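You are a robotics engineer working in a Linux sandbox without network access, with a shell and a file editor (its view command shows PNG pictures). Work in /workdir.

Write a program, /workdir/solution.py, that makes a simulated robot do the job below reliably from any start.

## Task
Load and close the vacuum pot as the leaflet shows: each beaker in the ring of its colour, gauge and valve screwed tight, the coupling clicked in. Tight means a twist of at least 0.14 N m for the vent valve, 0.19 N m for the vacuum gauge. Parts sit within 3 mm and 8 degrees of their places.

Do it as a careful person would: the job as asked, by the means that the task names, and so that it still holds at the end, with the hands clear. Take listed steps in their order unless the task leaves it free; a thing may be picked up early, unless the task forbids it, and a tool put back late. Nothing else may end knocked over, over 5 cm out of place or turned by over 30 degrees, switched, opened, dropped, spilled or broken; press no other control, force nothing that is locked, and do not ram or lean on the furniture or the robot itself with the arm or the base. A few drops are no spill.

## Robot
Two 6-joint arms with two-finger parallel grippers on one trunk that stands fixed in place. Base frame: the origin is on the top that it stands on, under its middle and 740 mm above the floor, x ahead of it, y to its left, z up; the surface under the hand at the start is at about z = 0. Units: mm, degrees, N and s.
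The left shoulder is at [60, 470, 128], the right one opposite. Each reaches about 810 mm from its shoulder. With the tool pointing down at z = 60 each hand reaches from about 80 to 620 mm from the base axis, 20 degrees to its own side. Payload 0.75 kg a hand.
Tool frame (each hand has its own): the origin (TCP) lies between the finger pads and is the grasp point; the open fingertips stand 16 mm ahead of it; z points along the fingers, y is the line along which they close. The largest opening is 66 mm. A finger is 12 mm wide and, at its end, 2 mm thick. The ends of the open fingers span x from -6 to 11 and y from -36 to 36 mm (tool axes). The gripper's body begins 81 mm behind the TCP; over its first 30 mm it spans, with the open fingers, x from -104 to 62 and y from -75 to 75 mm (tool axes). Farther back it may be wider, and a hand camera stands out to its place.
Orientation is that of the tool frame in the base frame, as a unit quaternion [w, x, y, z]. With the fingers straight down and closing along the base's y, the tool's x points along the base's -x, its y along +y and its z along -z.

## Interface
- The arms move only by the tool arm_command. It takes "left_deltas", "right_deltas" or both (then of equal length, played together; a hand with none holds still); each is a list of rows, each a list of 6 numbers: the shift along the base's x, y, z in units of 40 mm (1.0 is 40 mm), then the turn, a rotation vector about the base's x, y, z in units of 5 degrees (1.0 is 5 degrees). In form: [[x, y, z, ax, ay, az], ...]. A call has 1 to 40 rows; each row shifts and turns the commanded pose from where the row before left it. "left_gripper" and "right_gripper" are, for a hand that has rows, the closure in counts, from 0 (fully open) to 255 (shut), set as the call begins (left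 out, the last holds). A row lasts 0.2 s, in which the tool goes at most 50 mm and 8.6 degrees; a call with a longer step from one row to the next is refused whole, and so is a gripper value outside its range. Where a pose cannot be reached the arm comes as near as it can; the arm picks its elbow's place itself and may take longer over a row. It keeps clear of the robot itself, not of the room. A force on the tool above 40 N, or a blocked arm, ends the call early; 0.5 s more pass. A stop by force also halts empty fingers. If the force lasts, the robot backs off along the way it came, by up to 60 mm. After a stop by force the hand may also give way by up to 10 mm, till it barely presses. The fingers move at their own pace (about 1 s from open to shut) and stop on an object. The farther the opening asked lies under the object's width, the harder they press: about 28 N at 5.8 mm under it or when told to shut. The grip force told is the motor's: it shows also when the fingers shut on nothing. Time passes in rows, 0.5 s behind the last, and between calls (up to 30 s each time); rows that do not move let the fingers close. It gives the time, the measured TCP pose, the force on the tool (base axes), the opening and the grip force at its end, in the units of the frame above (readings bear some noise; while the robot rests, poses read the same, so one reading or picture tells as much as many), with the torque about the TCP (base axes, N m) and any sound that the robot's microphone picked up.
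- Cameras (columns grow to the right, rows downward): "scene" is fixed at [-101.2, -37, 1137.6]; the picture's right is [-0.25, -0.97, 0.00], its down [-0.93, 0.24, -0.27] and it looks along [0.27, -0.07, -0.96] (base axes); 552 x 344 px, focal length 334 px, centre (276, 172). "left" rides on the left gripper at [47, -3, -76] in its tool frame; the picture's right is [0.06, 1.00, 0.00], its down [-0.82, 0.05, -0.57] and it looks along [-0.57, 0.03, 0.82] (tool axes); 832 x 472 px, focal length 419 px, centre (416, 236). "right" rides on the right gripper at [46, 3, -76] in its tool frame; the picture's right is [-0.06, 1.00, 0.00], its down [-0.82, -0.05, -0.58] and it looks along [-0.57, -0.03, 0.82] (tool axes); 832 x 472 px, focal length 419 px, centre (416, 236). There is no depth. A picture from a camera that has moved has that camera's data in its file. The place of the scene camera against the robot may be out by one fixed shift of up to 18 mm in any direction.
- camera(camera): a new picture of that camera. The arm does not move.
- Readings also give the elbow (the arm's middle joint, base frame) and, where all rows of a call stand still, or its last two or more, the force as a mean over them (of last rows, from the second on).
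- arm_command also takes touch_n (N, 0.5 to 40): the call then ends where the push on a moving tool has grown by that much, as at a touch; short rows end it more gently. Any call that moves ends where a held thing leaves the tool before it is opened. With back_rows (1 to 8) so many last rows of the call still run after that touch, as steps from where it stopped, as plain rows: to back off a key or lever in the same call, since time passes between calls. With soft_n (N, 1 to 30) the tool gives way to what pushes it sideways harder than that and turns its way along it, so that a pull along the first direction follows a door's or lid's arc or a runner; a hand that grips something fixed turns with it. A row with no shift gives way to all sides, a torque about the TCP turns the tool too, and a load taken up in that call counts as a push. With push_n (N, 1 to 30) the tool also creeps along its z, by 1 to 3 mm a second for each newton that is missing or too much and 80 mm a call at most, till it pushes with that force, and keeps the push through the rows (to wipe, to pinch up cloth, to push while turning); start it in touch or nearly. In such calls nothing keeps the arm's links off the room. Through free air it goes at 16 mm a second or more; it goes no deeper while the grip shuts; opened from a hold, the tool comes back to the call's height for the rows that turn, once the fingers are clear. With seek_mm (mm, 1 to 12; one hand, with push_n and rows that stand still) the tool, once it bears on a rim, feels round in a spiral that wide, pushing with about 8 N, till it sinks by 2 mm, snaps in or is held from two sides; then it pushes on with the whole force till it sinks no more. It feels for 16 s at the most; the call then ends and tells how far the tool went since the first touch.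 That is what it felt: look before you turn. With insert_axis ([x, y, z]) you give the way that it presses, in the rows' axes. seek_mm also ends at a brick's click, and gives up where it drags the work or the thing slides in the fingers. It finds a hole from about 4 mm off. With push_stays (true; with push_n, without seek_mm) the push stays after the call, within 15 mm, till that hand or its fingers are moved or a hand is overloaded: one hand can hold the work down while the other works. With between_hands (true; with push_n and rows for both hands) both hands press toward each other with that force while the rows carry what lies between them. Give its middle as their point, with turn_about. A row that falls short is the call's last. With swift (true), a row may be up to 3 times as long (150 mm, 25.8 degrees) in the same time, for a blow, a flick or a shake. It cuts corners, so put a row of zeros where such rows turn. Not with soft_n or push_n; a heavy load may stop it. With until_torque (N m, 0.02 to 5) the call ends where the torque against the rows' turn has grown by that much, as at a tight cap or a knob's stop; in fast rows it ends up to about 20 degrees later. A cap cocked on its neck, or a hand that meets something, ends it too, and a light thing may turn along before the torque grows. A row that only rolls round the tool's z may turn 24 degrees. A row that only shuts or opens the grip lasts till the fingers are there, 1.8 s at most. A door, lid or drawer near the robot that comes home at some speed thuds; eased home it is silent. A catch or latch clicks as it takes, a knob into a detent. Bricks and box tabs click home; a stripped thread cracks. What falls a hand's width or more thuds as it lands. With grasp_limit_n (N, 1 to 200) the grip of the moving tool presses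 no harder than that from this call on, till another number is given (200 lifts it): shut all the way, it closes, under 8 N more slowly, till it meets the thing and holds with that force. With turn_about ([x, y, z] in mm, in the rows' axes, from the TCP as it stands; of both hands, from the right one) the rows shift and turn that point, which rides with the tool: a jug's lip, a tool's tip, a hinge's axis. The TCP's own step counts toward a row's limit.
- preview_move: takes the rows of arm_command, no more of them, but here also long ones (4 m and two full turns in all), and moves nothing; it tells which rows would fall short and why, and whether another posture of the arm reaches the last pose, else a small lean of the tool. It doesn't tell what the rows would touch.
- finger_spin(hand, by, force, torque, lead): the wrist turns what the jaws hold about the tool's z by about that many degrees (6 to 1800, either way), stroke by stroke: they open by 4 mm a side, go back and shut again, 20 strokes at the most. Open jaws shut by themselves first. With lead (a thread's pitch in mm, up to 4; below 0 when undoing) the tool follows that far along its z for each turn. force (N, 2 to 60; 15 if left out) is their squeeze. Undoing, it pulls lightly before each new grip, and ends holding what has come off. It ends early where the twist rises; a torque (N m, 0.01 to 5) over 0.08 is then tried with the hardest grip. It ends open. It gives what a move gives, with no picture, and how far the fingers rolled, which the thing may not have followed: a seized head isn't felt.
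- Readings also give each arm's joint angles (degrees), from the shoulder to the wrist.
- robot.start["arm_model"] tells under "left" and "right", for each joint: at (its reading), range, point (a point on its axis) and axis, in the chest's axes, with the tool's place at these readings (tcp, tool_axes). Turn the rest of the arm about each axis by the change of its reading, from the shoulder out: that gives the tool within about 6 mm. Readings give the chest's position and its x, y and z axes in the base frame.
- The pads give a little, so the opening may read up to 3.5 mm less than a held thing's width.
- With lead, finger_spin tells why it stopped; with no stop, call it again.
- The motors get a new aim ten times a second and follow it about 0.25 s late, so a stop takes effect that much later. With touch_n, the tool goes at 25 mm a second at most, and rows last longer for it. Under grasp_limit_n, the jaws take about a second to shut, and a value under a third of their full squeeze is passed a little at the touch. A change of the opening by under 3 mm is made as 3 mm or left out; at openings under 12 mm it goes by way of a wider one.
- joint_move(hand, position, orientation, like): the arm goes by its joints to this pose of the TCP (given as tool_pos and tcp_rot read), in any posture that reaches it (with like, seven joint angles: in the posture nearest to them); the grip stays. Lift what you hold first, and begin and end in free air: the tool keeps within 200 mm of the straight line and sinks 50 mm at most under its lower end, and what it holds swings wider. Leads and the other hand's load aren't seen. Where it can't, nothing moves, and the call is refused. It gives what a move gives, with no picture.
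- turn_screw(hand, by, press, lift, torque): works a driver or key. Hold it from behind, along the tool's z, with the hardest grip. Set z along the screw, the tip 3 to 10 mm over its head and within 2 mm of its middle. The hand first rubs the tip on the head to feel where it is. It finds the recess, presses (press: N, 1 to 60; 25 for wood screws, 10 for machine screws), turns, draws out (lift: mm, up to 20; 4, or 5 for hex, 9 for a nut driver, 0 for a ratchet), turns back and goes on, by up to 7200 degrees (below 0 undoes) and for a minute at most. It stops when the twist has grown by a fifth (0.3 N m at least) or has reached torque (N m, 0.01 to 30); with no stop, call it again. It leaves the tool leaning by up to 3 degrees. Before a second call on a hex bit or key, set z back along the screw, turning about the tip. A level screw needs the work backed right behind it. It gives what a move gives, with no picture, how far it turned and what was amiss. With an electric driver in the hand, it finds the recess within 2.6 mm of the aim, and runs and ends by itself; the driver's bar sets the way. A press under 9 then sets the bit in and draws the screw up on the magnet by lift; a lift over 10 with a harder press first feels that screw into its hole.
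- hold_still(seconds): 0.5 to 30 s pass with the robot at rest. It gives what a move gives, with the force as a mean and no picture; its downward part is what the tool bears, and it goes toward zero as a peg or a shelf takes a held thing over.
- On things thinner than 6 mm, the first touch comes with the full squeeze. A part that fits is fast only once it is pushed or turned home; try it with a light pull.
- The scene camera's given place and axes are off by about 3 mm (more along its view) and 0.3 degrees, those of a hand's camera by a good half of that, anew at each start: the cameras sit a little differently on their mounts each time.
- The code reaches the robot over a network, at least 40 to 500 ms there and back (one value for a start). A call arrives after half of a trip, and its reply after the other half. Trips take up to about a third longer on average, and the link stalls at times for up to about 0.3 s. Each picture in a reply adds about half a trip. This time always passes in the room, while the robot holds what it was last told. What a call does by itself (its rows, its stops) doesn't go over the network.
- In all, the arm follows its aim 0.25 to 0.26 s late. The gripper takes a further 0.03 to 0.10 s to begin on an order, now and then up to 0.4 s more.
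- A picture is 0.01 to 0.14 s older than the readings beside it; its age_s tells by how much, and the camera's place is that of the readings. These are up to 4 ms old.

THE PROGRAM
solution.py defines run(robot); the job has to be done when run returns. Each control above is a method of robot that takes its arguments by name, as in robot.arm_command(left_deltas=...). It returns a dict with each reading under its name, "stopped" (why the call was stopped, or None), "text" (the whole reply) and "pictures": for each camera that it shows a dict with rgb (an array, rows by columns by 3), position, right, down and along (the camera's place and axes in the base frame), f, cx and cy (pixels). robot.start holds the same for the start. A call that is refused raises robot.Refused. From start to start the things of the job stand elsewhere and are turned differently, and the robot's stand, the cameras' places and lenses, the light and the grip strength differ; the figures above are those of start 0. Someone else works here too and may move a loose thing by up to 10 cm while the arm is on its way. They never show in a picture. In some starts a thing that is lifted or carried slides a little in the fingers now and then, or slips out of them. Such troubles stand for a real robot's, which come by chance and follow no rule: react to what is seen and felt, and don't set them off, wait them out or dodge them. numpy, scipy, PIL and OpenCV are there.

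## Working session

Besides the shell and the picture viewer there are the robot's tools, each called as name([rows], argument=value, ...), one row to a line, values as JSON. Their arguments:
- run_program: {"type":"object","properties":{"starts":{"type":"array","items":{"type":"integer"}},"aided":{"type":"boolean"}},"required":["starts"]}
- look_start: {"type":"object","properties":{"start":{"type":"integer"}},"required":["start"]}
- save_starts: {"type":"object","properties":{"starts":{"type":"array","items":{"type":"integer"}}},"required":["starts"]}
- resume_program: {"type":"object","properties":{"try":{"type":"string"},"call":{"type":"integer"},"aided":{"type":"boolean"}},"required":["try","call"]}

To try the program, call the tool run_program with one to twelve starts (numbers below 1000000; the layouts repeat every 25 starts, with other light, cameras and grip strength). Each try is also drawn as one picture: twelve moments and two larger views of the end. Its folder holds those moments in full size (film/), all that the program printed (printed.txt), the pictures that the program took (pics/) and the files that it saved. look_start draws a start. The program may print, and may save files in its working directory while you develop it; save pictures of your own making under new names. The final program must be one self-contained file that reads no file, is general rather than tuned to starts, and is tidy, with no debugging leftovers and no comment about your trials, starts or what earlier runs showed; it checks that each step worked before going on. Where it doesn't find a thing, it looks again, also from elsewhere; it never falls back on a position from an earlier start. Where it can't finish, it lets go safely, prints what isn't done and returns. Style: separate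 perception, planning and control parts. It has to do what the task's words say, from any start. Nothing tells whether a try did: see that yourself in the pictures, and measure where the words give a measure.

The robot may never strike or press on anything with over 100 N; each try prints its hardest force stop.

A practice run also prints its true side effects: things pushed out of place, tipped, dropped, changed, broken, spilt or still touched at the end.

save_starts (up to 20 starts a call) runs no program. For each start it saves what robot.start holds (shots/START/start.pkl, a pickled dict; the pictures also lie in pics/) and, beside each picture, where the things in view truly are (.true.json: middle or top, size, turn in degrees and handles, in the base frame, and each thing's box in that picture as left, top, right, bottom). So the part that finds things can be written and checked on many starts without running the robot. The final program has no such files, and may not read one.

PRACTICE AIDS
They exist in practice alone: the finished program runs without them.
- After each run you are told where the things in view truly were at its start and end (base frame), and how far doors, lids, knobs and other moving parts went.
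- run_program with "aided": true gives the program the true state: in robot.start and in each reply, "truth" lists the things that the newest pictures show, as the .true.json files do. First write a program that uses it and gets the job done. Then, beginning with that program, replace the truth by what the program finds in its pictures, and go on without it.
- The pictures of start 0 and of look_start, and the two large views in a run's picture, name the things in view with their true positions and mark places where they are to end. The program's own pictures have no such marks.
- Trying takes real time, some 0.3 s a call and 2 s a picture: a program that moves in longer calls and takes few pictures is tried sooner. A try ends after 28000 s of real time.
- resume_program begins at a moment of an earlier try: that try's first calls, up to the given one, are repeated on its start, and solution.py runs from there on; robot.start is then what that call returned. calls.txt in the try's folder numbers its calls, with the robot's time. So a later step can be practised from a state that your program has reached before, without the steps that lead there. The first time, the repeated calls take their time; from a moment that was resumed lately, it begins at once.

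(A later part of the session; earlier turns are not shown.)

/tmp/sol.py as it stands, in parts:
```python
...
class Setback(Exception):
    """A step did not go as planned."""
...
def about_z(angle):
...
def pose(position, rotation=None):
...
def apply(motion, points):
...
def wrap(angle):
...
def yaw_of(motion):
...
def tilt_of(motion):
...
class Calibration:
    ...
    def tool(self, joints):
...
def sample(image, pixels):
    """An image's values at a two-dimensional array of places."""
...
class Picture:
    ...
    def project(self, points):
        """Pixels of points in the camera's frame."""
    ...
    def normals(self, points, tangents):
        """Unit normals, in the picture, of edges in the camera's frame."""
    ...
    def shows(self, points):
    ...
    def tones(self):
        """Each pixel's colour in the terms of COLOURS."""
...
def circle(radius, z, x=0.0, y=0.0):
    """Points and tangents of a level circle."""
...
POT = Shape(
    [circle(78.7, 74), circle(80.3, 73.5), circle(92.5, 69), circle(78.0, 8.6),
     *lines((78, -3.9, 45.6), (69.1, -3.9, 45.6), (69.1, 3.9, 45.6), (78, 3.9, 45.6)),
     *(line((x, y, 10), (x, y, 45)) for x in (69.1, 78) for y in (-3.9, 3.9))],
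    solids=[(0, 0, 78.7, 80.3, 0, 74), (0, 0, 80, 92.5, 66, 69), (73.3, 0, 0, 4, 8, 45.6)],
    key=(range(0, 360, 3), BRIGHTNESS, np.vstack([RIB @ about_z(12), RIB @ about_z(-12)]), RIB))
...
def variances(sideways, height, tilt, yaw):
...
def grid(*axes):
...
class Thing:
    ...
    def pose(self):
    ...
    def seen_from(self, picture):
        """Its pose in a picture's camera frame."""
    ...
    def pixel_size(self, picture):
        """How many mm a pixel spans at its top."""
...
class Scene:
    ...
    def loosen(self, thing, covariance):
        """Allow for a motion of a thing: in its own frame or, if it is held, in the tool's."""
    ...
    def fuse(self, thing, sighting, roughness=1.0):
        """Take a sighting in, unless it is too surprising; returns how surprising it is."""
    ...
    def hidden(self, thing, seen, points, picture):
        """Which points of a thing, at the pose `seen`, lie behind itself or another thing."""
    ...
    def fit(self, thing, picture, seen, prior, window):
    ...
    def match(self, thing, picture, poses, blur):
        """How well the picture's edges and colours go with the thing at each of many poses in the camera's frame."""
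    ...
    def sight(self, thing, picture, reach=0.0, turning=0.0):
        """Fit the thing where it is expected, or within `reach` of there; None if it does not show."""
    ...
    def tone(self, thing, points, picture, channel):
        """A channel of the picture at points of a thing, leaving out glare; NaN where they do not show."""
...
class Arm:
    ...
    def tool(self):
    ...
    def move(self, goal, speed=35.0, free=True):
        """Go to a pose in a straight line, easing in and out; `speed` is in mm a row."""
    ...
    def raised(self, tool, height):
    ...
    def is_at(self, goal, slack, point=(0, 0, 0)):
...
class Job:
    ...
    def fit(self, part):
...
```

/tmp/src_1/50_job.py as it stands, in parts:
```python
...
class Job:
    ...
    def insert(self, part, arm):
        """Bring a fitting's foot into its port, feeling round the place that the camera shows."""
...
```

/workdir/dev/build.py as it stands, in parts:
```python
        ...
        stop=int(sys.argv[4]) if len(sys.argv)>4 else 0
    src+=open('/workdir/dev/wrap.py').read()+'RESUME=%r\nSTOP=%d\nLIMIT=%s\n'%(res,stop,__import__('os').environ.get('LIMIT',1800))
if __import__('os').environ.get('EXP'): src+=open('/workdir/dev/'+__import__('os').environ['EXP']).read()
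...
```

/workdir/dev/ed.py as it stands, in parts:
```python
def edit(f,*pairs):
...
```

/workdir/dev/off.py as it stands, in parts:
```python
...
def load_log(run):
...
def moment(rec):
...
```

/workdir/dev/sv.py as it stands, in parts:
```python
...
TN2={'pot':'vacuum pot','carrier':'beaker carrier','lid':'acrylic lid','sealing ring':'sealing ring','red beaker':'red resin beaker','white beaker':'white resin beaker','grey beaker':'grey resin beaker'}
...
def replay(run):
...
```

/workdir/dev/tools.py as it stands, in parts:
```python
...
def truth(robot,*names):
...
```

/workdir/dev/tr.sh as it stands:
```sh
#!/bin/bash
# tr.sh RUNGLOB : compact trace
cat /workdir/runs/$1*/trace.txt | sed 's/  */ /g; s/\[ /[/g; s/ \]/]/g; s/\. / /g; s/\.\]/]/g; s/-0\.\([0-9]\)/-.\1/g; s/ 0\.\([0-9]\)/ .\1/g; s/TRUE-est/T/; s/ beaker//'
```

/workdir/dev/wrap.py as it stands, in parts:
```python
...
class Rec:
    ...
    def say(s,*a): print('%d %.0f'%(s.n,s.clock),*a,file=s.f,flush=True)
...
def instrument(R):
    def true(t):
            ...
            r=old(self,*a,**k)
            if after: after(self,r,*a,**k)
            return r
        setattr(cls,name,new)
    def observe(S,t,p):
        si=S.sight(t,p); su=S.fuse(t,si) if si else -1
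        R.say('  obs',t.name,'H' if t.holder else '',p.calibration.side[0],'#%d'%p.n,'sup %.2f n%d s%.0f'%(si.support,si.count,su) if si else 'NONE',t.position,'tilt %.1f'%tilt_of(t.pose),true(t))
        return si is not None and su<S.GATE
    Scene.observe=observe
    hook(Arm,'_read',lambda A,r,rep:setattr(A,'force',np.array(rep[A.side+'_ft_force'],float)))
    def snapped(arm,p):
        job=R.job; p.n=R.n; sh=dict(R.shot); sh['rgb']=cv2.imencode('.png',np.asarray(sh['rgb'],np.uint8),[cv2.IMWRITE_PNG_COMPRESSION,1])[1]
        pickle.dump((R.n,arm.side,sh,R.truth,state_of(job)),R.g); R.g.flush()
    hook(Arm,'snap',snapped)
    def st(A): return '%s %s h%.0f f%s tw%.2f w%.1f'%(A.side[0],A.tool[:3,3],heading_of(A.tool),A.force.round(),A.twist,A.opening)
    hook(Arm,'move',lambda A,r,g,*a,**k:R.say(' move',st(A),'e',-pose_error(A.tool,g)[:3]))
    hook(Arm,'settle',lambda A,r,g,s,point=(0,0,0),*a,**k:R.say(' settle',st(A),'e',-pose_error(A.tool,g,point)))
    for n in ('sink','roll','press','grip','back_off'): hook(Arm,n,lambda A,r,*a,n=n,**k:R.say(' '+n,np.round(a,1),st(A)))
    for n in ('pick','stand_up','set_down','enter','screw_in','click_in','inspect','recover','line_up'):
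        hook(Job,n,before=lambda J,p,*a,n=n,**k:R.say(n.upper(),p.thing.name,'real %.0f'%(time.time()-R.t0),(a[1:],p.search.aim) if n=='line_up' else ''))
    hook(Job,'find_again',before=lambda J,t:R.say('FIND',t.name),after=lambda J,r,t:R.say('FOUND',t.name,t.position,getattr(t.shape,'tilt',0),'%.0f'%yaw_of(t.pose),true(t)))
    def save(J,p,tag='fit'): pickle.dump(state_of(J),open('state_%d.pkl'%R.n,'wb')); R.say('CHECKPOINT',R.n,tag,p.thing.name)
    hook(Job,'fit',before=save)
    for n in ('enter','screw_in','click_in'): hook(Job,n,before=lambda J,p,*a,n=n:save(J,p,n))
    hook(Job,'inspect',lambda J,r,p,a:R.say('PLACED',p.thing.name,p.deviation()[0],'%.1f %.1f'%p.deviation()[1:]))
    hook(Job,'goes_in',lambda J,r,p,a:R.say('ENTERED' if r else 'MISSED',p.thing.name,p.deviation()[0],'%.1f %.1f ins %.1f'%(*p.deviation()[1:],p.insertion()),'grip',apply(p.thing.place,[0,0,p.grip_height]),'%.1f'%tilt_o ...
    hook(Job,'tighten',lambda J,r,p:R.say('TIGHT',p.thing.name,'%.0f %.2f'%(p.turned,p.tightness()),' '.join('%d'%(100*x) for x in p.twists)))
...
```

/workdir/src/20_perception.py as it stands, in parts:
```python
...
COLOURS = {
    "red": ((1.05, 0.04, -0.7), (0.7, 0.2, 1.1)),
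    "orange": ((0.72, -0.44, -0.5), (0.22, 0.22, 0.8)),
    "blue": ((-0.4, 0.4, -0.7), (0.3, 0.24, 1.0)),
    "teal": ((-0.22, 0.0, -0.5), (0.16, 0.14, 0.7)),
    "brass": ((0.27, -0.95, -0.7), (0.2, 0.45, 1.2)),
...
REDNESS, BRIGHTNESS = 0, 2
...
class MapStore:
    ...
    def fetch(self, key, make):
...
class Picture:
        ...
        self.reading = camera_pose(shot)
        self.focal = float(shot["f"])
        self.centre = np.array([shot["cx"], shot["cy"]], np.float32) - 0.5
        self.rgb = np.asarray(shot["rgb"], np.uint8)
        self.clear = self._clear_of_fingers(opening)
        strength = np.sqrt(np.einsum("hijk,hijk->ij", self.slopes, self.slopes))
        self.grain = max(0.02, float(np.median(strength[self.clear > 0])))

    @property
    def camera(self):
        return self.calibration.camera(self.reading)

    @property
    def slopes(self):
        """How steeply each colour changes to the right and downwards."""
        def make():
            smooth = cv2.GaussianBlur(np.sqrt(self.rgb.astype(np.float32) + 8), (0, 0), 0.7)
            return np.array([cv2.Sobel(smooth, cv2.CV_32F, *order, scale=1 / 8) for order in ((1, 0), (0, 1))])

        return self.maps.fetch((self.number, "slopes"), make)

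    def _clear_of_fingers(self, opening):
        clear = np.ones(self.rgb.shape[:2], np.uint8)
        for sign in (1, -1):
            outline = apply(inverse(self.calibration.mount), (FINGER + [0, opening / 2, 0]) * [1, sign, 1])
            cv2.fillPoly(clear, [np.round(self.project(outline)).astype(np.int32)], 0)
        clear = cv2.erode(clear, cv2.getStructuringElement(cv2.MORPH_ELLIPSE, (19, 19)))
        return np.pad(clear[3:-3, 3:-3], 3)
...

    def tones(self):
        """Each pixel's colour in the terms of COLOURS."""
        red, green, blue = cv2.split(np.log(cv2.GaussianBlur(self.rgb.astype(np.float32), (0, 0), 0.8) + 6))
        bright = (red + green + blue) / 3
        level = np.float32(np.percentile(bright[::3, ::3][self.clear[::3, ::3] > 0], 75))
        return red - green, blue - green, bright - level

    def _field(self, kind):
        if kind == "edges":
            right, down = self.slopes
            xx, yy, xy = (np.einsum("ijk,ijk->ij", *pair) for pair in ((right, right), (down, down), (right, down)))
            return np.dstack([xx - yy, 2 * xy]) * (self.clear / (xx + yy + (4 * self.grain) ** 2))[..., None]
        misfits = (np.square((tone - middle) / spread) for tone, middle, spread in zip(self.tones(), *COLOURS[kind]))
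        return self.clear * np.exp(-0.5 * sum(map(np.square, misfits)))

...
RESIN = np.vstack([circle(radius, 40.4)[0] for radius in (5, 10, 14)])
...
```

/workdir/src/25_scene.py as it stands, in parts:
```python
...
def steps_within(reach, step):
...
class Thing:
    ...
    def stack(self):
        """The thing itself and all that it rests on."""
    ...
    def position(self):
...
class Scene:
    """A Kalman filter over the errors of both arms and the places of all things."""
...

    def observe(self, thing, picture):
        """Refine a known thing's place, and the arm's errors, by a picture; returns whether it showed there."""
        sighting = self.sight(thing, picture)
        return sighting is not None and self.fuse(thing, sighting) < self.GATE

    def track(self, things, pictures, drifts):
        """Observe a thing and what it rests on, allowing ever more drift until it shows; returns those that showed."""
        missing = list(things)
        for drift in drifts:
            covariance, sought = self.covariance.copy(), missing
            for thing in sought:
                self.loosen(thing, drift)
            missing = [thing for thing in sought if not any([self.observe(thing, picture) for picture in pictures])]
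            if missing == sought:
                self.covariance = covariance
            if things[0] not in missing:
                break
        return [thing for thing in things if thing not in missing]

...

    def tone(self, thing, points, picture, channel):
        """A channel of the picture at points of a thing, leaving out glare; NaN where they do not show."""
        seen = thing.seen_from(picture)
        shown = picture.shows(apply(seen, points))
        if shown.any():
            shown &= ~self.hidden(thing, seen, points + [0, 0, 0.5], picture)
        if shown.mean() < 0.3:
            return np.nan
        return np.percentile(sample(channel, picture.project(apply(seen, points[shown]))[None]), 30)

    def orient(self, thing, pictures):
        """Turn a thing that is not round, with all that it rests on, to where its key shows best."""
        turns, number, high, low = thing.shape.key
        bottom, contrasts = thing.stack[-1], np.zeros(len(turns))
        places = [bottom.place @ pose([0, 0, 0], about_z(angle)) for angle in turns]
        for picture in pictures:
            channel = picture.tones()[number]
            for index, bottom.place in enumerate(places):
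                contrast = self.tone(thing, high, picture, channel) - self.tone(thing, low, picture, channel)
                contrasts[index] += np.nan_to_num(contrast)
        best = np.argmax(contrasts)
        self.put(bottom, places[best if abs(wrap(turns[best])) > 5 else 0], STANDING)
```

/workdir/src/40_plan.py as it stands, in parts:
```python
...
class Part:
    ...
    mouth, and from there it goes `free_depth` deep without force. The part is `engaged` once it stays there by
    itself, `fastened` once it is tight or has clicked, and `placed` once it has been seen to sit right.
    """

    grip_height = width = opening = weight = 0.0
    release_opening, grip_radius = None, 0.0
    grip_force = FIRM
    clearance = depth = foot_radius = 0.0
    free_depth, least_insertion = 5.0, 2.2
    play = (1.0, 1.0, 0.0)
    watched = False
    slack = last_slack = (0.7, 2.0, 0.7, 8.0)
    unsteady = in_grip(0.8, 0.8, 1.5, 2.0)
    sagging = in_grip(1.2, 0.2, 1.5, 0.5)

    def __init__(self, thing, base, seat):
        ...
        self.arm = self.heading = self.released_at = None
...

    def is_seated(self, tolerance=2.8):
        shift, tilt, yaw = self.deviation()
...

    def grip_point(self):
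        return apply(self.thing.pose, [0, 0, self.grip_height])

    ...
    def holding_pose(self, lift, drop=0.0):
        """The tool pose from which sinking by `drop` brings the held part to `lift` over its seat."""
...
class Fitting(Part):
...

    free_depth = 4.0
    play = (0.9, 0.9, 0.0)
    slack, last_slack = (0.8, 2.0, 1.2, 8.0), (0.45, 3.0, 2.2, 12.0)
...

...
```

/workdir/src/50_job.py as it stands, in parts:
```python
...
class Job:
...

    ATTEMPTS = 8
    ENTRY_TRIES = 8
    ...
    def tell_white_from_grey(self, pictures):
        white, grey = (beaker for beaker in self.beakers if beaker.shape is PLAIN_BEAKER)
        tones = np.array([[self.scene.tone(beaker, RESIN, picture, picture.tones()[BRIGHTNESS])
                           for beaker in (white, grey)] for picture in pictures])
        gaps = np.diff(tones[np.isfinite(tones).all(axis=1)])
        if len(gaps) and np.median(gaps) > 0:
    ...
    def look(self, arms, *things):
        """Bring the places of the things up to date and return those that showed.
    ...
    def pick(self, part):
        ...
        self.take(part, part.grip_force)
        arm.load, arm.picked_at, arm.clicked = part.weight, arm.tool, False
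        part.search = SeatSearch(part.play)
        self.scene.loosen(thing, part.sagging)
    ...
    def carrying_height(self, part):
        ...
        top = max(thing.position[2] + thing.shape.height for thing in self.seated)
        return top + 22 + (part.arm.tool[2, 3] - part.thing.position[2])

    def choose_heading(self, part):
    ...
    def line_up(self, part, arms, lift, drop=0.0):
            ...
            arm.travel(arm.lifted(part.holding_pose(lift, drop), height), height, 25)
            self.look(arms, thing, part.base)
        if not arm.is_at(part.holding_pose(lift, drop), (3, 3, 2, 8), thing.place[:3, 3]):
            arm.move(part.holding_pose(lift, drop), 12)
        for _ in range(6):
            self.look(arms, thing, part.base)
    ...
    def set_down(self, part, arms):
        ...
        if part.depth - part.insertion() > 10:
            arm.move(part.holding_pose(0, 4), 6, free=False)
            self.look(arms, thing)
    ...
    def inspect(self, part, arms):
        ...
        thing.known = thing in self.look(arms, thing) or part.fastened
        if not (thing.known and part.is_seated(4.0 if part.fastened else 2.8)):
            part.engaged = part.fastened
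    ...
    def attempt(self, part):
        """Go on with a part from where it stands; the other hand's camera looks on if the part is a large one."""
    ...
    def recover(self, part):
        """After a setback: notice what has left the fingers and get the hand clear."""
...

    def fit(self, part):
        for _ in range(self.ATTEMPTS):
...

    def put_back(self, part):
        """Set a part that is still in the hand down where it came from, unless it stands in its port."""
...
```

View /workdir/pics/v.png

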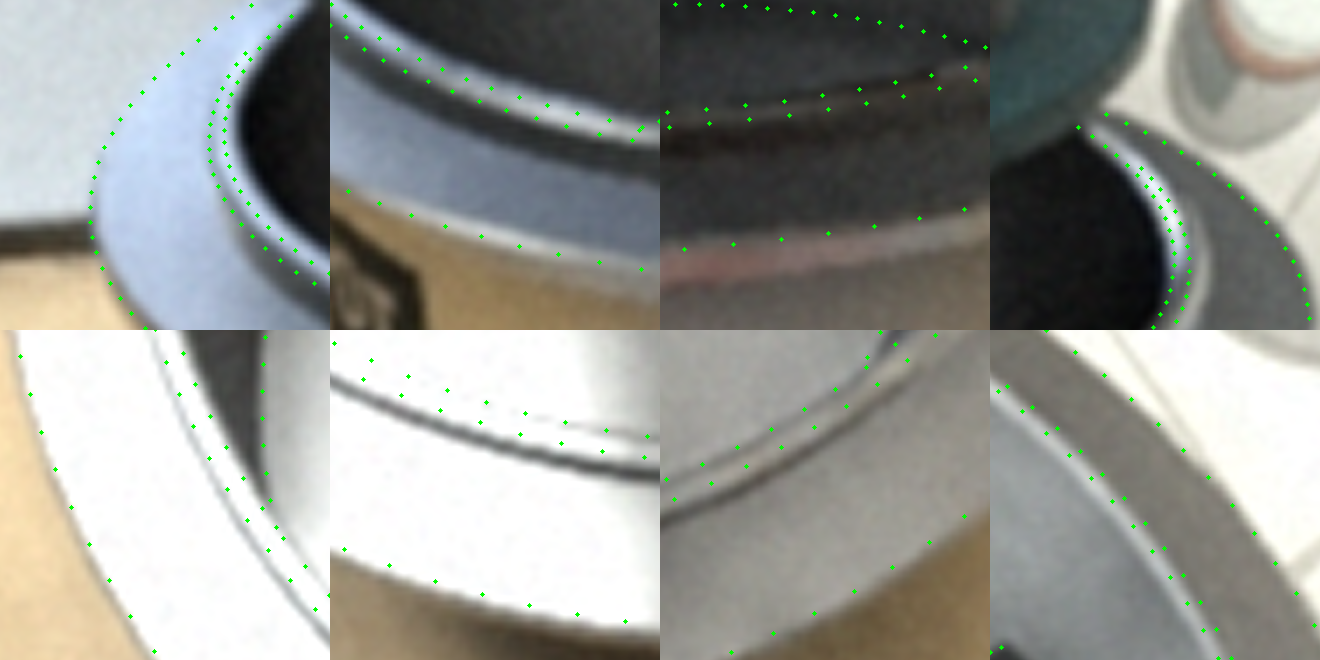

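```bash
cd /workdir; export OMP_NUM_THREADS=1 OPENBLAS_NUM_THREADS=1; cat > /workdir/dev/prof.py <<'EOF'
exec(open('/workdir/dev/off.py').read())
def profile(runs,name,rs,zs,cond,solids=None,every=1):
    acc=np.zeros((len(zs),len(rs))); cnt=acc.copy()+1e-9
    ang=np.radians(np.arange(0,360,4.)); out=np.c_[np.cos(ang),np.sin(ang),0*ang]; tg=np.cross([0,0,1],out)
    P=(rs[None,:,None,None]*out+zs[:,None,None,None]*np.array([0,0,1.])).reshape(len(zs)*len(rs),-1,3); used=0
    for run in runs:
        L=load_log(run)
        for n in list(L)[16::every]:
            if not cond(L[n][4]): continue
            S,T,p=moment(L[n]); t=T[name]
            if t.pixel_size(p)>.6: continue
            S.loosen(t,variances(.3,.2,.1,.2)); si=S.sight(t,p)
            if not si or si.count<200: continue
            se=t.seen_from(p); used+=1
            mid=np.median(rs)*out+[0,0,zs.max()+1]; ok=~S.hidden(t,se,mid,p)&p.shows(apply(se,mid))
            Q=apply(se,P[:,ok]); N=p.normals(Q,tg[ok]@se[:3,:3].T); u=p.project(Q); sx,sy=(sample(s,u) for s in p.slopes)
            g=np.linalg.norm(sx*N[...,:1]+sy*N[...,1:],axis=2); g=g/(g+g.mean(0)*3+p.grain*4)
            acc+=g.sum(1).reshape(acc.shape); cnt+=ok.sum()
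    print(used); return acc/cnt
def show(a,rs,zs,k=8):
    from scipy.ndimage import maximum_filter
    for i,j in zip(*np.where((a==maximum_filter(a,5))&(a>np.percentile(a,70)))): print('r %.1f z %.1f %.3f'%(rs[j],zs[i],a[i,j]))
    im=cv2.applyColorMap((255*(a-a.min())/np.ptp(a)).astype(np.uint8)[::-1],cv2.COLORMAP_JET); cv2.imwrite('/workdir/pics/v.png',cv2.resize(im,None,fx=k,fy=k,interpolation=cv2.INTER_NEAREST))
if __name__=='__main__':
    rs,zs=np.arange(75,96,.2),np.arange(63,78,.25)
    show(profile(['059_start13%d'%i for i in (1,3,4,5,6)],'pot',rs,zs,lambda st:st['things'][6][1] is None),rs,zs,7)
EOF
time python dev/prof.py
```

```text
79
r 93.8 z 65.5 0.195
r 92.4 z 69.2 0.357
r 80.6 z 72.8 0.394
r 78.6 z 74.5 0.445
r 77.8 z 75.0 0.446
r 80.2 z 76.2 0.225
r 80.0 z 77.8 0.222
real	0m30.436s
user	0m24.881s
sys	0m3.506s
```

View /workdir/pics/v.png

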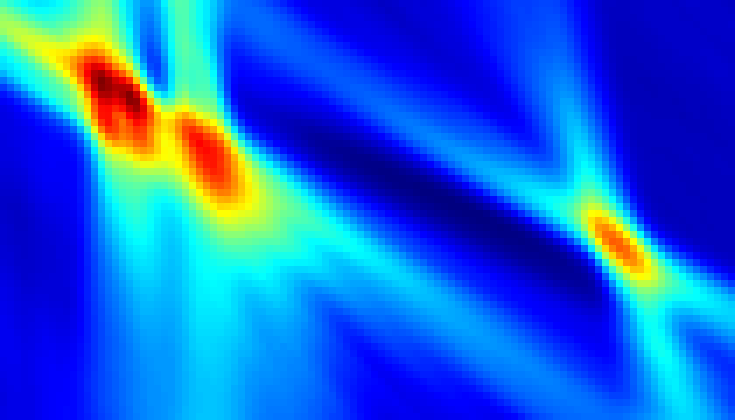

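```bash
cd /workdir; export OMP_NUM_THREADS=1 OPENBLAS_NUM_THREADS=1; cat > /tmp/t.py <<'EOF'
exec(open('/workdir/dev/off.py').read())
C=[((78.7,74),(80.3,73.5),(92.5,69)),((78.3,74),(80.7,73.3),(92.5,69)),((78.1,74.2),(80.8,73.2),(92.5,69)),((78.0,74),(81,73.2),(92.5,69)),((78.3,74.4),(80.6,73.6),(92.4,69.2)),((78.2,74),(80.8,74),(92.5,69)),((78.2,74.3),(80.8,72.8),(92.5,69))]
R={i:[] for i in range(len(C))}; e0=list(POT.edges)
for run in sys.argv[1:]:
    L=load_log(run); ns=list(L); S0,T0,_=moment(L[ns[16]])
    for k,n in enumerate(ns):
        if L[n][4]['things'][6][1] is not None or (run.endswith('132') and n>82): break
        S,T,p=moment(L[n])
        if k<16: S,T=S0,T0; p.calibration=S.arms[L[n][1]].calibration
        t=T['pot']; 
        if not p.shows(apply(t.seen_from(p),circle(80,74)[0])).mean()>.25: continue
        S.loosen(t,variances(.3,.1,.1,.2)); out=[]
        for c in C:
            POT.edges=[circle(*x) for x in c]+e0[3:]; si=S.sight(t,p)
            if si: g=S.GATE; S.GATE=-1e9; su=S.fuse(t,si); S.GATE=g; out.append((si.support,su,k<16,t.pixel_size(p)))
        if len(out)==len(C):
            for i,o in enumerate(out): R[i].append(o)
for i,c in enumerate(C):
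    a=np.array(R[i]); print(c,len(a),*['| sup %.3f su med %.1f p90 %.1f'%(b[:,0].mean(),np.median(b[:,1]),np.percentile(b[:,1],90)) for b in (a[a[:,2]>0],a[a[:,2]==0])])
EOF
python /tmp/t.py 059_start13{1,2,3,4,5,6} & python /tmp/t.py 051_start1{26,27,28,29,30} > /tmp/b.txt; wait; cat /tmp/b.txt
```

```text
((78.7, 74), (80.3, 73.5), (92.5, 69)) 226 | sup 0.775 su med 2.1 p90 8.4 | sup 0.756 su med 4.2 p90 17.9
((78.3, 74), (80.7, 73.3), (92.5, 69)) 226 | sup 0.770 su med 1.6 p90 5.3 | sup 0.722 su med 7.1 p90 18.3
((78.1, 74.2), (80.8, 73.2), (92.5, 69)) 226 | sup 0.758 su med 1.6 p90 5.8 | sup 0.720 su med 7.0 p90 21.1
((78.0, 74), (81, 73.2), (92.5, 69)) 226 | sup 0.757 su med 2.2 p90 6.5 | sup 0.730 su med 5.7 p90 18.9
((78.3, 74.4), (80.6, 73.6), (92.4, 69.2)) 226 | sup 0.767 su med 1.8 p90 7.3 | sup 0.722 su med 5.8 p90 22.2
((78.2, 74), (80.8, 74), (92.5, 69)) 226 | sup 0.752 su med 2.0 p90 6.9 | sup 0.698 su med 6.9 p90 18.8
((78.2, 74.3), (80.8, 72.8), (92.5, 69)) 226 | sup 0.765 su med 1.6 p90 8.0 | sup 0.742 su med 6.7 p90 23.8
((78.7, 74), (80.3, 73.5), (92.5, 69)) 228 | sup 0.761 su med 1.6 p90 3.9 | sup 0.748 su med 4.2 p90 15.9
((78.3, 74), (80.7, 73.3), (92.5, 69)) 228 | sup 0.778 su med 1.5 p90 5.9 | sup 0.725 su med 6.5 p90 19.4
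((78.1, 74.2), (80.8, 73.2), (92.5, 69)) 228 | sup 0.766 su med 1.6 p90 4.1 | sup 0.719 su med 5.6 p90 20.4
((78.0, 74), (81, 73.2), (92.5, 69)) 228 | sup 0.766 su med 1.5 p90 6.5 | sup 0.740 su med 5.0 p90 18.8
((78.3, 74.4), (80.6, 73.6), (92.4, 69.2)) 228 | sup 0.775 su med 1.4 p90 4.4 | sup 0.719 su med 5.7 p90 21.4
((78.2, 74), (80.8, 74), (92.5, 69)) 228 | sup 0.758 su med 1.8 p90 8.5 | sup 0.701 su med 6.0 p90 19.8
((78.2, 74.3), (80.8, 72.8), (92.5, 69)) 228 | sup 0.775 su med 1.6 p90 4.5 | sup 0.739 su med 6.4 p90 20.0
```

```bash
cd /workdir; export OMP_NUM_THREADS=1 OPENBLAS_NUM_THREADS=1; cat > /tmp/t.py <<'EOF'
exec(open('/workdir/dev/off.py').read())
np.set_printoptions(precision=1)
top=grid([70.5,73,75.5],[-2.5,0,2.5],45.6); face=grid(68.9,[-2.5,0,2.5],[20,30,40])
low=np.vstack([top,face])
for run in sys.argv[1:]:
    L=load_log(run); ns=list(L); S,T,_=moment(L[ns[16]]); t=T['pot']; P=[]
    for n in ns[8:16]:
        p=moment(L[n])[2]; p.calibration=S.arms['right'].calibration; P.append(p)
    p0=t.place; A=np.arange(-12,13,1); a=np.zeros(len(A)); b=a.copy(); _,_,high,lo=POT.key
    for p in P:
        ch=p.tones()[2]
        for i,x in enumerate(A):
            t.place=p0@pose([0,0,0],about_z(x)); a[i]+=np.nan_to_num(S.tone(t,high,p,ch)-S.tone(t,lo,p,ch))
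            si=S.fit(t,p,t.seen_from(p),variances(.5,.3,.2,.5),2.5); b[i]+=si.support*si.count
    print(run,'%.1f'%yaw_of(p0),a,'\n     ',(b-b.min()).astype(int))
EOF
python /tmp/t.py 059_start13{1,2,3,4,5,6}
```

```text
059_start131 -1.7 [-1.9 -1.6 -1.2 -0.4  1.1  1.6  2.3  2.8  3.1  3.2  3.3  3.4  3.3  2.6  2.5  2.2  1.9  1.1  0.4 -0.9 -1.  -1.2 -1.8 -2.2 -2.2] 
      [ 10   0   8   3  27  66  57  59  58  63 101 120 124 105 124  62  83  76  70  74  47  39  39  30  21]
059_start132 7.3 [-1.3 -1.  -0.7 -0.4  0.2  0.8  1.5  1.5  1.5  1.4  1.3  1.3  1.5  1.2  1.2  1.1  0.9  0.8  0.5  0.  -0.3 -0.7 -0.9 -1.  -1.1] 
      [14 16 12 20  1 17 18 24 27 22 67 62 63 63 67 13 31 29 27 22 19 14 15 11  0]
059_start133 1.7 [-1.1 -0.9 -0.5 -0.1  1.2  1.9  2.   2.   1.9  1.8  1.8  2.   2.1  1.4  1.3  1.2  1.1  0.9  0.6 -0.4 -0.9 -1.2 -1.4 -1.4 -1.4] 
      [ 3  0 11  6 37 30 29 41 37 28 69 53 59 49 53 12 35 45 47 33 31  3 30 13 15]
059_start134 0.6 [-0.6 -0.5  0.   1.   1.6  1.7  1.7  1.6  1.7  2.6  3.1  3.3  3.4  2.4  2.1  1.9  1.8  1.3  0.8 -0.3 -0.6 -0.8 -1.2 -1.8 -2. ] 
      [ 12   0  21   6  19  32  32  36  39  93 101 122 117 115 110  60  58  56  61  56  45  28  24  30  28]
059_start135 3.1 [-1.5 -1.2 -0.2  1.1  2.   2.6  3.1  3.1  3.   2.8  2.7  2.7  2.7  1.9  1.3  1.2  0.8  0.2 -0.4 -0.  -0.5 -0.9 -1.1 -1.2 -1.2] 
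      [ 17  19  22  32  35  47  49  46  53  70 101 110  99 100 106  34  44  34  35  38  25   5   0  13   6]
059_start136 -1.8 [-1.8 -0.4  0.1  0.6  1.9  3.   3.1  3.3  3.3  3.2  3.2  3.3  3.1  2.3  1.8  1.3  0.6 -0.2 -0.7 -1.5 -1.7 -1.9 -2.6 -2.9 -2.3] 
      [ 27  18  16  31  55  73  80  73  74  93  91 105 107 107 104  46  41  49  50  39  49  18   3   0   3]
```

```bash
cd /workdir; dev/tr.sh 059_start135 | awk '$1>=112 && $1<=222' | grep -vE " (grip|move) |NONE" | cut -c1-132
```

```text
114 205 obs carrier H l #113 sup .90 n239 s0 [213.6 -25.4 52.8] tilt .6 T [-5.5 -.8 -.8] y-0 t1 z52
114 205 obs carrier H r #114 sup .91 n595 s2 [213.7 -25.5 52.8] tilt .6 T [-5.5 -.8 -.8] y-0 t1 z52
114 205 obs pot l #113 sup .78 n119 s17 [213.6 -25.6 -.2] tilt .1 T [-5.6 .6 .2] y-0 t0 z0
114 205 obs pot r #114 sup .83 n346 s11 [213.4 -25.5 -.2] tilt .1 T [-5.4 .5 .2] y-0 t0 z0
116 209 settle l [214 -24.9 105.5] h-95 f[2 -5 0] tw-.03 w15.0 e [0.2 .5 .8 .1 -.1 -0]
119 210 obs carrier H l #118 sup .87 n238 s1 [213.3 -25.7 53.1] tilt .6 T [-5.2 -.6 -1.1] y0 t1 z52
119 210 obs carrier H r #119 sup .91 n595 s1 [213.3 -25.7 53.1] tilt .6 T [-5.2 -.6 -1.1] y-0 t1 z52
119 210 obs pot l #118 sup .92 n119 s7 [213.1 -25.1 -.2] tilt .1 T [-5.1 .2 .2] y-0 t0 z0
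119 210 obs pot r #119 sup .83 n344 s4 [213.1 -25.1 -.2] tilt .1 T [-5.2 .1 .2] y-0 t0 z0
126 218 sink [3.6] l [213.8 -24.5 101.3] h-95 f[1 -4 4] tw-.02 w15.0
126 218 settle l [213.8 -24.5 101.3] h-95 f[1 -4 4] tw-.02 w15.0 e [0.3 .3 0 -0 -.1 -0]
135 228 sink [8.5] l [213.8 -23.2 92.7] h-95 f[-2 6 -0] tw-.05 w15.0
138 229 obs carrier H l #137 sup .88 n233 s1 [212.6 -22.7 40.2] tilt .6 T [-5.7 0 -.2] y-0 t1 z40
138 229 obs carrier H r #138 sup .85 n504 s1 [212.6 -22.7 40.3] tilt .6 T [-5.7 0 -.3] y-0 t1 z40
138 229 SET_DOWN carrier real 370 
142 234 obs carrier H l #141 sup .80 n234 s1 [212.6 -22.7 8.4] tilt .1 T [-5.6 -.3 .1] y-1 t0 z8
142 234 obs carrier H r #142 sup .79 n245 s2 [212.6 -22.7 8.4] tilt .1 T [-5.6 -.2 .1] y-1 t0 z8
151 244 sink [0.7] l [213.6 -22.6 60] h-95 f[1 -4 13] tw-.02 w15.0
152 245 INSPECT carrier real 393 
156 248 obs carrier l #155 sup .79 n483 s0 [212.8 -22.7 7.5] tilt .2 T [-5.7 -.4 .5] y-0 t0 z8
156 248 obs carrier r #156 sup .80 n236 s5 [212.7 -22.7 7.5] tilt .0 T [-5.7 -.3 .5] y-0 t0 z8
156 248 obs pot l #155 sup .85 n263 s9 [213.8 -25.6 -.2] tilt .1 T [-5.8 .7 .2] y-1 t0 z0
156 248 obs pot r #156 sup .75 n362 s12 [213.6 -25.5 -.2] tilt .1 T [-5.6 .5 .2] y-1 t0 z0
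156 248 SETBACK the carrier does not sit right
156 248 RECOVER carrier real 399 
159 253 back_off [12] l [214.6 -23.5 98.3] h-95 f[5 -18 -0] tw0.05 w65.9
161 256 PICK carrier real 403 
166 260 obs carrier l #166 sup .90 n433 s3 [212.6 -22.8 7.6] tilt .1 T [-5.6 -.3 .4] y-0 t0 z8
171 266 obs carrier l #171 sup .82 n416 s1 [212.8 -22.8 7.6] tilt .1 T [-5.8 -.3 .4] y-0 t0 z8
171 266 settle l [212.5 -22.5 96.1] h-94 f[1 -4 -0] tw-.04 w40.1 e [-.3 .2 -2.5 .4 .1 -0]
174 270 obs carrier l #174 sup .79 n381 s0 [212.8 -22.8 7.6] tilt .1 T [-5.9 -.2 .4] y-0 t0 z8
176 273 settle l [212.4 -22.4 52.8] h-94 f[4 -12 2] tw-.06 w40.1 e [-.5 .4 -.8 -.5 -.1 -0]
178 276 CHECKPOINT 178 enter carrier
178 276 ENTER carrier real 421 
178 276 LINE_UP carrier real 421 ((80.0,), array([0., 0., 0]))
183 281 obs carrier H l #181 sup .90 n226 s1 [212.8 -24.7 86.7] tilt .5 T [-4.9 -.1 -.7] y-0 t0 z86
183 281 obs carrier H r #183 sup .84 n665 s4 [212.8 -24.8 86.9] tilt .3 T [-4.9 -.1 -.9] y-1 t0 z86
183 281 obs pot r #183 sup .78 n301 s21 [213.6 -24.7 -.2] tilt .1 T [-5.6 -.2 .2] y-1 t0 z0
183 281 LINE_UP carrier real 430 ((37.3, 7.0), array([0., 0., 0]))
187 286 obs carrier H l #186 sup .92 n225 s0 [213.9 -25.2 53.1] tilt .8 T [-5.7 -.2 -1.6] y-0 t1 z52
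187 286 obs carrier H r #187 sup .90 n595 s2 [213.9 -25.3 53.2] tilt .8 T [-5.7 -.1 -1.7] y-0 t1 z52
187 286 obs pot l #186 sup .93 n112 s4 [213.3 -24.9 -.2] tilt .1 T [-5.4 -.1 .2] y-1 t0 z0
187 286 obs pot r #187 sup .78 n343 s6 [213.2 -24.9 -.2] tilt .1 T [-5.3 -.1 .2] y-1 t0 z0
195 295 sink [3.7] l [214.1 -23.9 92.5] h-93 f[-3 8 0] tw0.00 w15.0
195 295 settle l [214.1 -23.9 92.5] h-93 f[-3 8 0] tw0.00 w15.0 e [0.4 .4 0 -0 -.2 -.2]
205 305 sink [7.2] l [214 -23 82.9] h-93 f[-6 17 -3] tw-.12 w15.0
208 306 obs carrier H l #207 sup .87 n221 s1 [213.4 -23.5 37.9] tilt .6 T [-5.5 -.3 -.9] y0 t1 z37
208 306 obs carrier H r #208 sup .84 n464 s2 [213.4 -23.4 37.9] tilt .6 T [-5.5 -.3 -.9] y0 t1 z37
208 306 SET_DOWN carrier real 461 
212 311 obs carrier H l #211 sup .87 n222 s0 [212.6 -25.9 14.6] tilt .8 T [-4.6 -.4 -.6] y-1 t1 z14
212 311 obs carrier H r #212 sup .79 n268 s7 [212.7 -26 14.5] tilt .8 T [-4.7 -.4 -.5] y-1 t1 z14
215 316 settle l [214.3 -24.9 56.3] h-93 f[-2 8 0] tw0.03 w15.0 e [0.4 -.3 -.9 -.2 -.1 -.1]
```

```bash
cd /workdir; cat > /workdir/dev/placed.py <<'EOF'
import glob,re,sys,numpy as np
D={}
for pat in sys.argv[1:]:
  for f in sorted(glob.glob('/workdir/runs/%s*/trace.txt'%pat)):
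    for l in open(f):
        m=re.match(r'\d+ \d+ PLACED (.*?) \[(.*?)\] (\S+) (\S+)',l)
        if m: v=np.array(m[2].split(),float); D.setdefault(m[1].split()[-1],[]).append(np.linalg.norm(v))
for k,v in D.items(): print(k,len(v),np.sort(v)[::-1][:12].round(1))
EOF
python dev/placed.py 051 059
```

```text
carrier 10 [2.5 1.7 1.7 1.5 0.7 0.7 0.6 0.6 0.5 0.4]
beaker 40 [1.5 1.4 1.3 1.2 1.2 1.2 1.1 1.1 1.1 1.1 1.  1. ]
ring 10 [1.4 1.4 1.3 0.9 0.9 0.8 0.8 0.8 0.7 0.2]
lid 10 [2.4 2.  1.4 1.3 1.1 1.  0.6 0.6 0.6 0.1]
gauge 10 [1.  1.  0.8 0.7 0.7 0.6 0.6 0.6 0.4 0.3]
valve 10 [1.5 1.3 1.1 1.  0.6 0.5 0.5 0.4 0.4 0.1]
coupling 10 [1.2 1.1 0.9 0.4 0.3 0.2 0.2 0.2 0.1 0.1]
```

```bash
cd /workdir
cat > /tmp/e3.py <<'EOF'
import sys; sys.path.insert(0,'/workdir/dev')
from ed import edit
edit('src/25_scene.py',
('    def observe(self','    def track(self'),
'''    def observe(self, thing, picture):
        """Refine a known thing's place, and the arm's errors, by a picture; returns whether it showed there.

        From afar, edges that lie close together get mixed up, so a poor fit counts as a rough one, not as a move.
        """
        sighting = self.sight(thing, picture)
        roughnesses = (1, 3) if thing.holder is None and thing.pixel_size(picture) > 0.45 else (1,)
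        return sighting is not None and any(self.fuse(thing, sighting, rough) < self.GATE for rough in roughnesses)

''',
('    def orient(self',None),
'''    def orient(self, thing, pictures):
        """Turn a thing that is not round, with all that it rests on, to where its key and then its edges show best."""
        turns, number, high, low = thing.shape.key
        bottom = thing.stack[-1]

        def contrast(picture):
            tones = picture.tone_map(number)
            return np.nan_to_num(self.tone(thing, high, picture, tones) - self.tone(thing, low, picture, tones))

        def agreement(picture):
            fit = self.fit(thing, picture, thing.seen_from(picture), variances(1.5, 0.5, 0.3, 0.5), 3.0)
            return fit.support * fit.count

        for angles, rate in ((turns, contrast), (steps_within(10, 1.5), agreement)):
            places, ratings = [bottom.place @ pose([0, 0, 0], about_z(angle)) for angle in angles], np.zeros(len(angles))
            for picture in pictures:
                for index, bottom.place in enumerate(places):
                    ratings[index] += rate(picture)
            bottom.place = places[np.argmax(ratings)]
''',
'''    def tone(self, thing, points, picture, channel):
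        """A channel of the picture at points of a thing''','''    def tone(self, thing, points, picture, channel):
        """A colour channel of the picture at points of a thing''',
'''        return np.percentile(sample(channel, picture.project(apply(seen, points[shown]))[None]), 30)
''','''        return np.percentile(sample(picture.tones[channel], picture.project(apply(seen, points[shown]))[None]), 30)
''',
'''        turns, number, high, low = thing.shape.key''','''        turns, channel, high, low = thing.shape.key''',
'''            tones = picture.tone_map(number)
            return np.nan_to_num(self.tone(thing, high, picture, tones) - self.tone(thing, low, picture, tones))
''','''            return np.nan_to_num(self.tone(thing, high, picture, channel) - self.tone(thing, low, picture, channel))
''',
'''            places, ratings = [bottom.place @ pose([0, 0, 0], about_z(angle)) for angle in angles], np.zeros(len(angles))
''','''            places = [bottom.place @ pose([0, 0, 0], about_z(angle)) for angle in angles]
            ratings = np.zeros(len(places))
''')
edit('src/20_perception.py',
('    def tones(self):','    def _field'),
'''    @property
    def tones(self):
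        """Each pixel's colour in the terms of COLOURS."""
        def make():
            red, green, blue = cv2.split(np.log(cv2.GaussianBlur(self.rgb.astype(np.float32), (0, 0), 0.8) + 6))
            bright = (red + green + blue) / 3
            level = np.float32(np.percentile(bright[::3, ::3][self.clear[::3, ::3] > 0], 75))
            return np.array([red - green, blue - green, bright - level])

        return self.maps.fetch((self.number, "tones"), make)

''',
'zip(self.tones(), ','zip(self.tones, ')
edit('src/50_job.py',
'''        tones = np.array([[self.scene.tone(beaker, RESIN, picture, picture.tones()[BRIGHTNESS])
                           for beaker in (white, grey)] for picture in pictures])
''','''        tones = np.array([[self.scene.tone(beaker, RESIN, picture, BRIGHTNESS) for beaker in (white, grey)]
                          for picture in pictures])
''',
'''        arm.load, arm.picked_at, arm.clicked = part.weight, arm.tool, False
''','''        arm.load, arm.clicked = part.weight, False
        if np.hypot(*(thing.position - self.pot.position)[:2]) > POT.radius:
            arm.picked_at = arm.tool
''',
'''        return top + 22 + (part.arm.tool[2, 3] - part.thing.position[2])
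''','''        droop = part.thing.shape.radius * np.sin(np.radians(tilt_of(part.thing.pose)))
        return top + 22 + droop + (part.arm.tool[2, 3] - part.thing.position[2])
''',
'''            self.look(arms, thing, part.base)
            if arm.is_at(''','''            self.look(arms, thing, part.base)
            if part.hangs_askew():
                raise Setback(f"the {thing.name} hangs askew in the fingers")
            if arm.is_at(''',
'''            arm.move(part.holding_pose(0, 4), 6, free=False)''','''            arm.move(part.holding_pose(0, 8), 6, free=False)''',
'''4.0 if part.fastened else 2.8''','''4.0 if part.fastened else 2.5''',
('    def fit(self, part):','    def put_back'),
'''    def start_afresh(self, part):
        """Put a part back, so that it and the pot are looked for again with free hands."""
        self.put_back(part)
        part.thing.known = self.pot.known = False
        part.arm.move(part.arm.raised(part.arm.tool, 70), 15)

    def fit(self, part):
        for number in range(self.ATTEMPTS):
            try:
                return self.attempt(part)
            except Setback as setback:
                print(f"Setback: {setback}.")
            with contextlib.suppress(Setback):
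                self.recover(part)
                if part.thing.holder and not isinstance(part, Fitting) and (part.hangs_askew() or number % 3 == 2):
                    self.start_afresh(part)
        raise Setback(f"the {part.thing.name} could not be fitted")

''',
'''    ATTEMPTS = 8''','''    ATTEMPTS = 10''')
edit('src/40_plan.py',
'''    def is_seated(self, tolerance=2.8):''','''    def is_seated(self, tolerance):''',
'''    def grip_point(self):''','''    def hangs_askew(self):
        """Whether it has swung farther in the fingers than the hand can make up for."""
        return tilt_of(self.thing.place) > self.greatest_swing

    def grip_point(self):''',
'''    free_depth, least_insertion = 5.0, 2.2
''','''    free_depth, least_insertion, greatest_swing = 5.0, 2.2, 12.0
''',
'''    free_depth = 4.0
''','''    free_depth, greatest_swing = 4.0, 45.0
''')
edit('dev/wrap.py',
('    def observe(S,t,p):','    Scene.observe=observe'),
'''    def observe(S,t,p):
        si=S.sight(t,p); su=S.fuse(t,si) if si else -1; tag=''
        if su>=S.GATE and t.holder is None and t.pixel_size(p)>.45: tag='(%.0f)'%su; su=S.fuse(t,si,3)
        R.say('  obs',t.name,'H' if t.holder else '',p.calibration.side[0],'#%d'%p.n,'sup %.2f n%d s%.0f'%(si.support,si.count,su)+tag if si else 'NONE',t.position,'tilt %.1f'%tilt_of(t.pose),true(t))
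        return si is not None and su<S.GATE
''',"'recover','line_up'","'recover','line_up','start_afresh','put_back'")
edit('dev/sv.py',"    print(run,","    Y=[wrap(yaw_of(t.pose)-90-truth[TN2[t.name]][0]['yaw']) for t in J.scene.things if t.shape.keyed]\n    print(run,np.round(Y,1),")
EOF
python /tmp/e3.py; awk 'length>120 {print FILENAME":"FNR": "length}' src/*.py; export OMP_NUM_THREADS=1 OPENBLAS_NUM_THREADS=1; python dev/sv.py 059_start13{1,2,3,4,5,6} > /tmp/a.txt & python dev/sv.py 058_start13{7,8} 051_start12{5,6,7,8} > /tmp/b.txt; wait; cat /tmp/a.txt /tmp/b.txt
```

```text
059_start131 [ 0.1 -0.6 -0.6] cpu 59 rss 293 [1.  1.6 0.3 0.3 0.4 4.  0.2 1.9 0.7 0.7 1. ]
059_start132 [0.8 0.9 0.9] cpu 49 rss 296 [3.6 6.9 1.  0.8 0.  1.4 0.7 8.7 2.1 1.9 2.1]
059_start133 [ 0.2 -0.4 -0.4] cpu 53 rss 305 [1.3 3.  0.4 0.4 0.  0.4 0.5 3.7 0.9 0.8 0.6]
059_start134 [0.7 0.6 0.5] cpu 55 rss 305 [2.3 4.5 1.2 0.1 0.1 0.9 0.7 5.4 0.8 1.  0.9]
059_start135 [-0.1  0.3  0.4] cpu 53 rss 313 [0.1 0.3 0.3 0.1 0.1 0.1 0.2 1.  0.2 0.3 0.4]
059_start136 [0.6 0.3 0.2] cpu 55 rss 313 [0.6 0.8 0.4 0.6 0.3 0.  0.2 0.6 0.5 1.  0.3]
058_start137 [1.  0.7 0.7] cpu 59 rss 293 [2.7 5.1 0.8 0.6 0.2 1.  0.4 6.7 1.7 1.7 1.8]
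058_start138 [0.6 0.4 0.5] cpu 58 rss 301 [0.9 2.2 0.5 0.3 0.5 0.3 0.3 2.3 0.5 0.8 0.4]
051_start125 [0.9 0.4 0.5] cpu 54 rss 301 [1.5 2.7 0.6 0.5 0.1 0.6 0.3 3.5 0.7 1.  0.9]
051_start126 [ 0.  -0.1 -0.1] cpu 52 rss 307 [0.8 1.5 0.4 0.5 0.5 0.5 0.2 2.4 0.6 0.5 0.8]
051_start127 [-1.  -0.5 -0.5] cpu 53 rss 314 [4.  6.9 1.9 0.6 0.  1.8 1.1 8.8 1.9 2.1 2.4]
051_start128 [-0.4 -0.4 -0.4] cpu 54 rss 317 [1.3 1.9 0.2 0.3 0.  0.4 0.2 1.5 0.4 0.4 0.5]
```

```bash
cd /workdir; dev/tr.sh 059_start131 | grep -E "found|obs red r" | head -16 | cut -c1-120; export OMP_NUM_THREADS=1 OPENBLAS_NUM_THREADS=1; cat > /tmp/t2.py <<'EOF'
__name__='x'
exec(open('/workdir/dev/sv.py').read())
of=Scene.fuse; rec=[]
def f(s,t,si,r=1.0):
    x=of(s,t,si,r); rec.append((s.things.index(t),si.picture.number,si.support,si.count,r,x,t.position.copy())); return x
Scene.fuse=f
J=replay(sys.argv[1])
for x in rec:
    if x[0]==5 or x[0]==0: print('%d %d %.2f %d r%d s%.0f'%x[:6],x[6])
EOF
python /tmp/t2.py 059_start131
```

```text
56 90 found pot [172.4 -29.4 -0] -1.7
56 90 found carrier [61.5 179.2 7.9] -2.2
56 90 found red [225.3 -315.6 8] 29.7
56 90 found white [153 -315.7 8] 15.2
56 90 found grey [153.1 -244.4 8] 4.2
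56 90 found red [225.4 -243.2 8] 28.0
56 90 found sealing ring [188.9 -279.5 8] -1.9
56 90 found lid [204 291.5 8.1] -2.2
56 90 found vacuum gauge [23.7 -270.1 15] 18.7
56 90 found vent valve [23.6 -195 14.9] 2.9
56 90 found hose coupling [23.9 -343.7 11.1] -4.3
133 198 obs red r #133 sup .88 n138 s8 [225 -315.2 8] tilt .0 T [11 4.2 0] y0 t0 z8
138 202 obs red r #138 sup .88 n222 s3 [224.9 -315.3 8] tilt .0 T [11.1 4.4 -0] y0 t0 z8
141 204 obs red r #141 sup .85 n223 s3 [224.8 -315.2 8] tilt .0 T [11.2 4.2 -0] y0 t0 z8
237 296 obs red r #237 sup .88 n209 s1 [203.4 1.1 12.1] tilt .5 T [12.5 4.7 -.1] y0 t0 z12
418 476 obs red r #418 sup .93 n125 s7 [224.8 -243.3 7.9] tilt .0 T [11.2 4.3 .1] y0 t0 z8
059_start131 [ 0.1 -0.6 -0.6] cpu 59 rss 298 [1.  1.6 0.3 0.3 0.4 4.  0.2 1.9 0.7 0.7 1. ]
0 4 0.77 565 r3 s1 [174.06 -28.31  -0.  ]
0 12 0.76 559 r3 s2 [180.44 -28.46  -0.  ]
0 5 0.78 497 r3 s4 [181.8  -28.05  -0.01]
0 13 0.73 503 r3 s1 [181.94 -27.17   0.  ]
5 10 0.87 227 r3 s-1 [ 233.01 -240.45    8.  ]
5 11 0.85 227 r3 s-2 [ 232.93 -239.67    8.  ]
5 9 0.76 227 r3 s7 [ 233.45 -239.52    7.99]
5 15 0.71 217 r3 s5 [ 232.76 -239.65    7.99]
5 8 0.92 147 r3 s0 [ 232.69 -239.55    7.99]
0 11 0.87 152 r3 s14 [180.86 -26.56  -0.04]
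0 14 0.96 104 r3 s2 [181.62 -26.18  -0.02]
0 15 0.56 117 r3 s11 [181.97 -26.11  -0.05]
5 5 0.55 98 r3 s104 [ 233.79 -239.01    7.99]
0 4 0.76 564 r1 s3 [180.39 -31.05  -0.03]
0 12 0.76 558 r1 s-0 [181.88 -29.83  -0.03]
0 5 0.74 499 r1 s2 [179.03 -31.29  -0.01]
0 13 0.73 501 r1 s1 [179.32 -31.02   0.01]
5 10 0.83 227 r1 s1 [ 224.82 -242.43    8.  ]
5 11 0.83 226 r1 s89 [ 224.82 -242.43    8.  ]
5 9 0.74 227 r1 s70 [ 225.85 -243.42    8.  ]
5 15 0.70 218 r1 s37 [ 225.87 -243.98    8.  ]
5 8 0.89 147 r1 s39 [ 225.64 -243.64    8.  ]
0 11 0.91 144 r1 s3 [176.96 -33.57   0.02]
0 14 0.95 104 r1 s4 [177.44 -33.46   0.02]
0 15 0.67 107 r1 s4 [176.38 -34.74   0.02]
0 9 0.88 66 r1 s3 [176.41 -34.85   0.03]
5 5 0.79 71 r1 s1120 [ 225.86 -244.94    8.  ]
0 6 0.69 74 r1 s2 [176.44 -34.86   0.04]
0 7 0.64 77 r1 s15 [176.47 -34.83   0.03]
5 14 0.69 36 r1 s79 [ 225.78 -245.08    8.  ]
```

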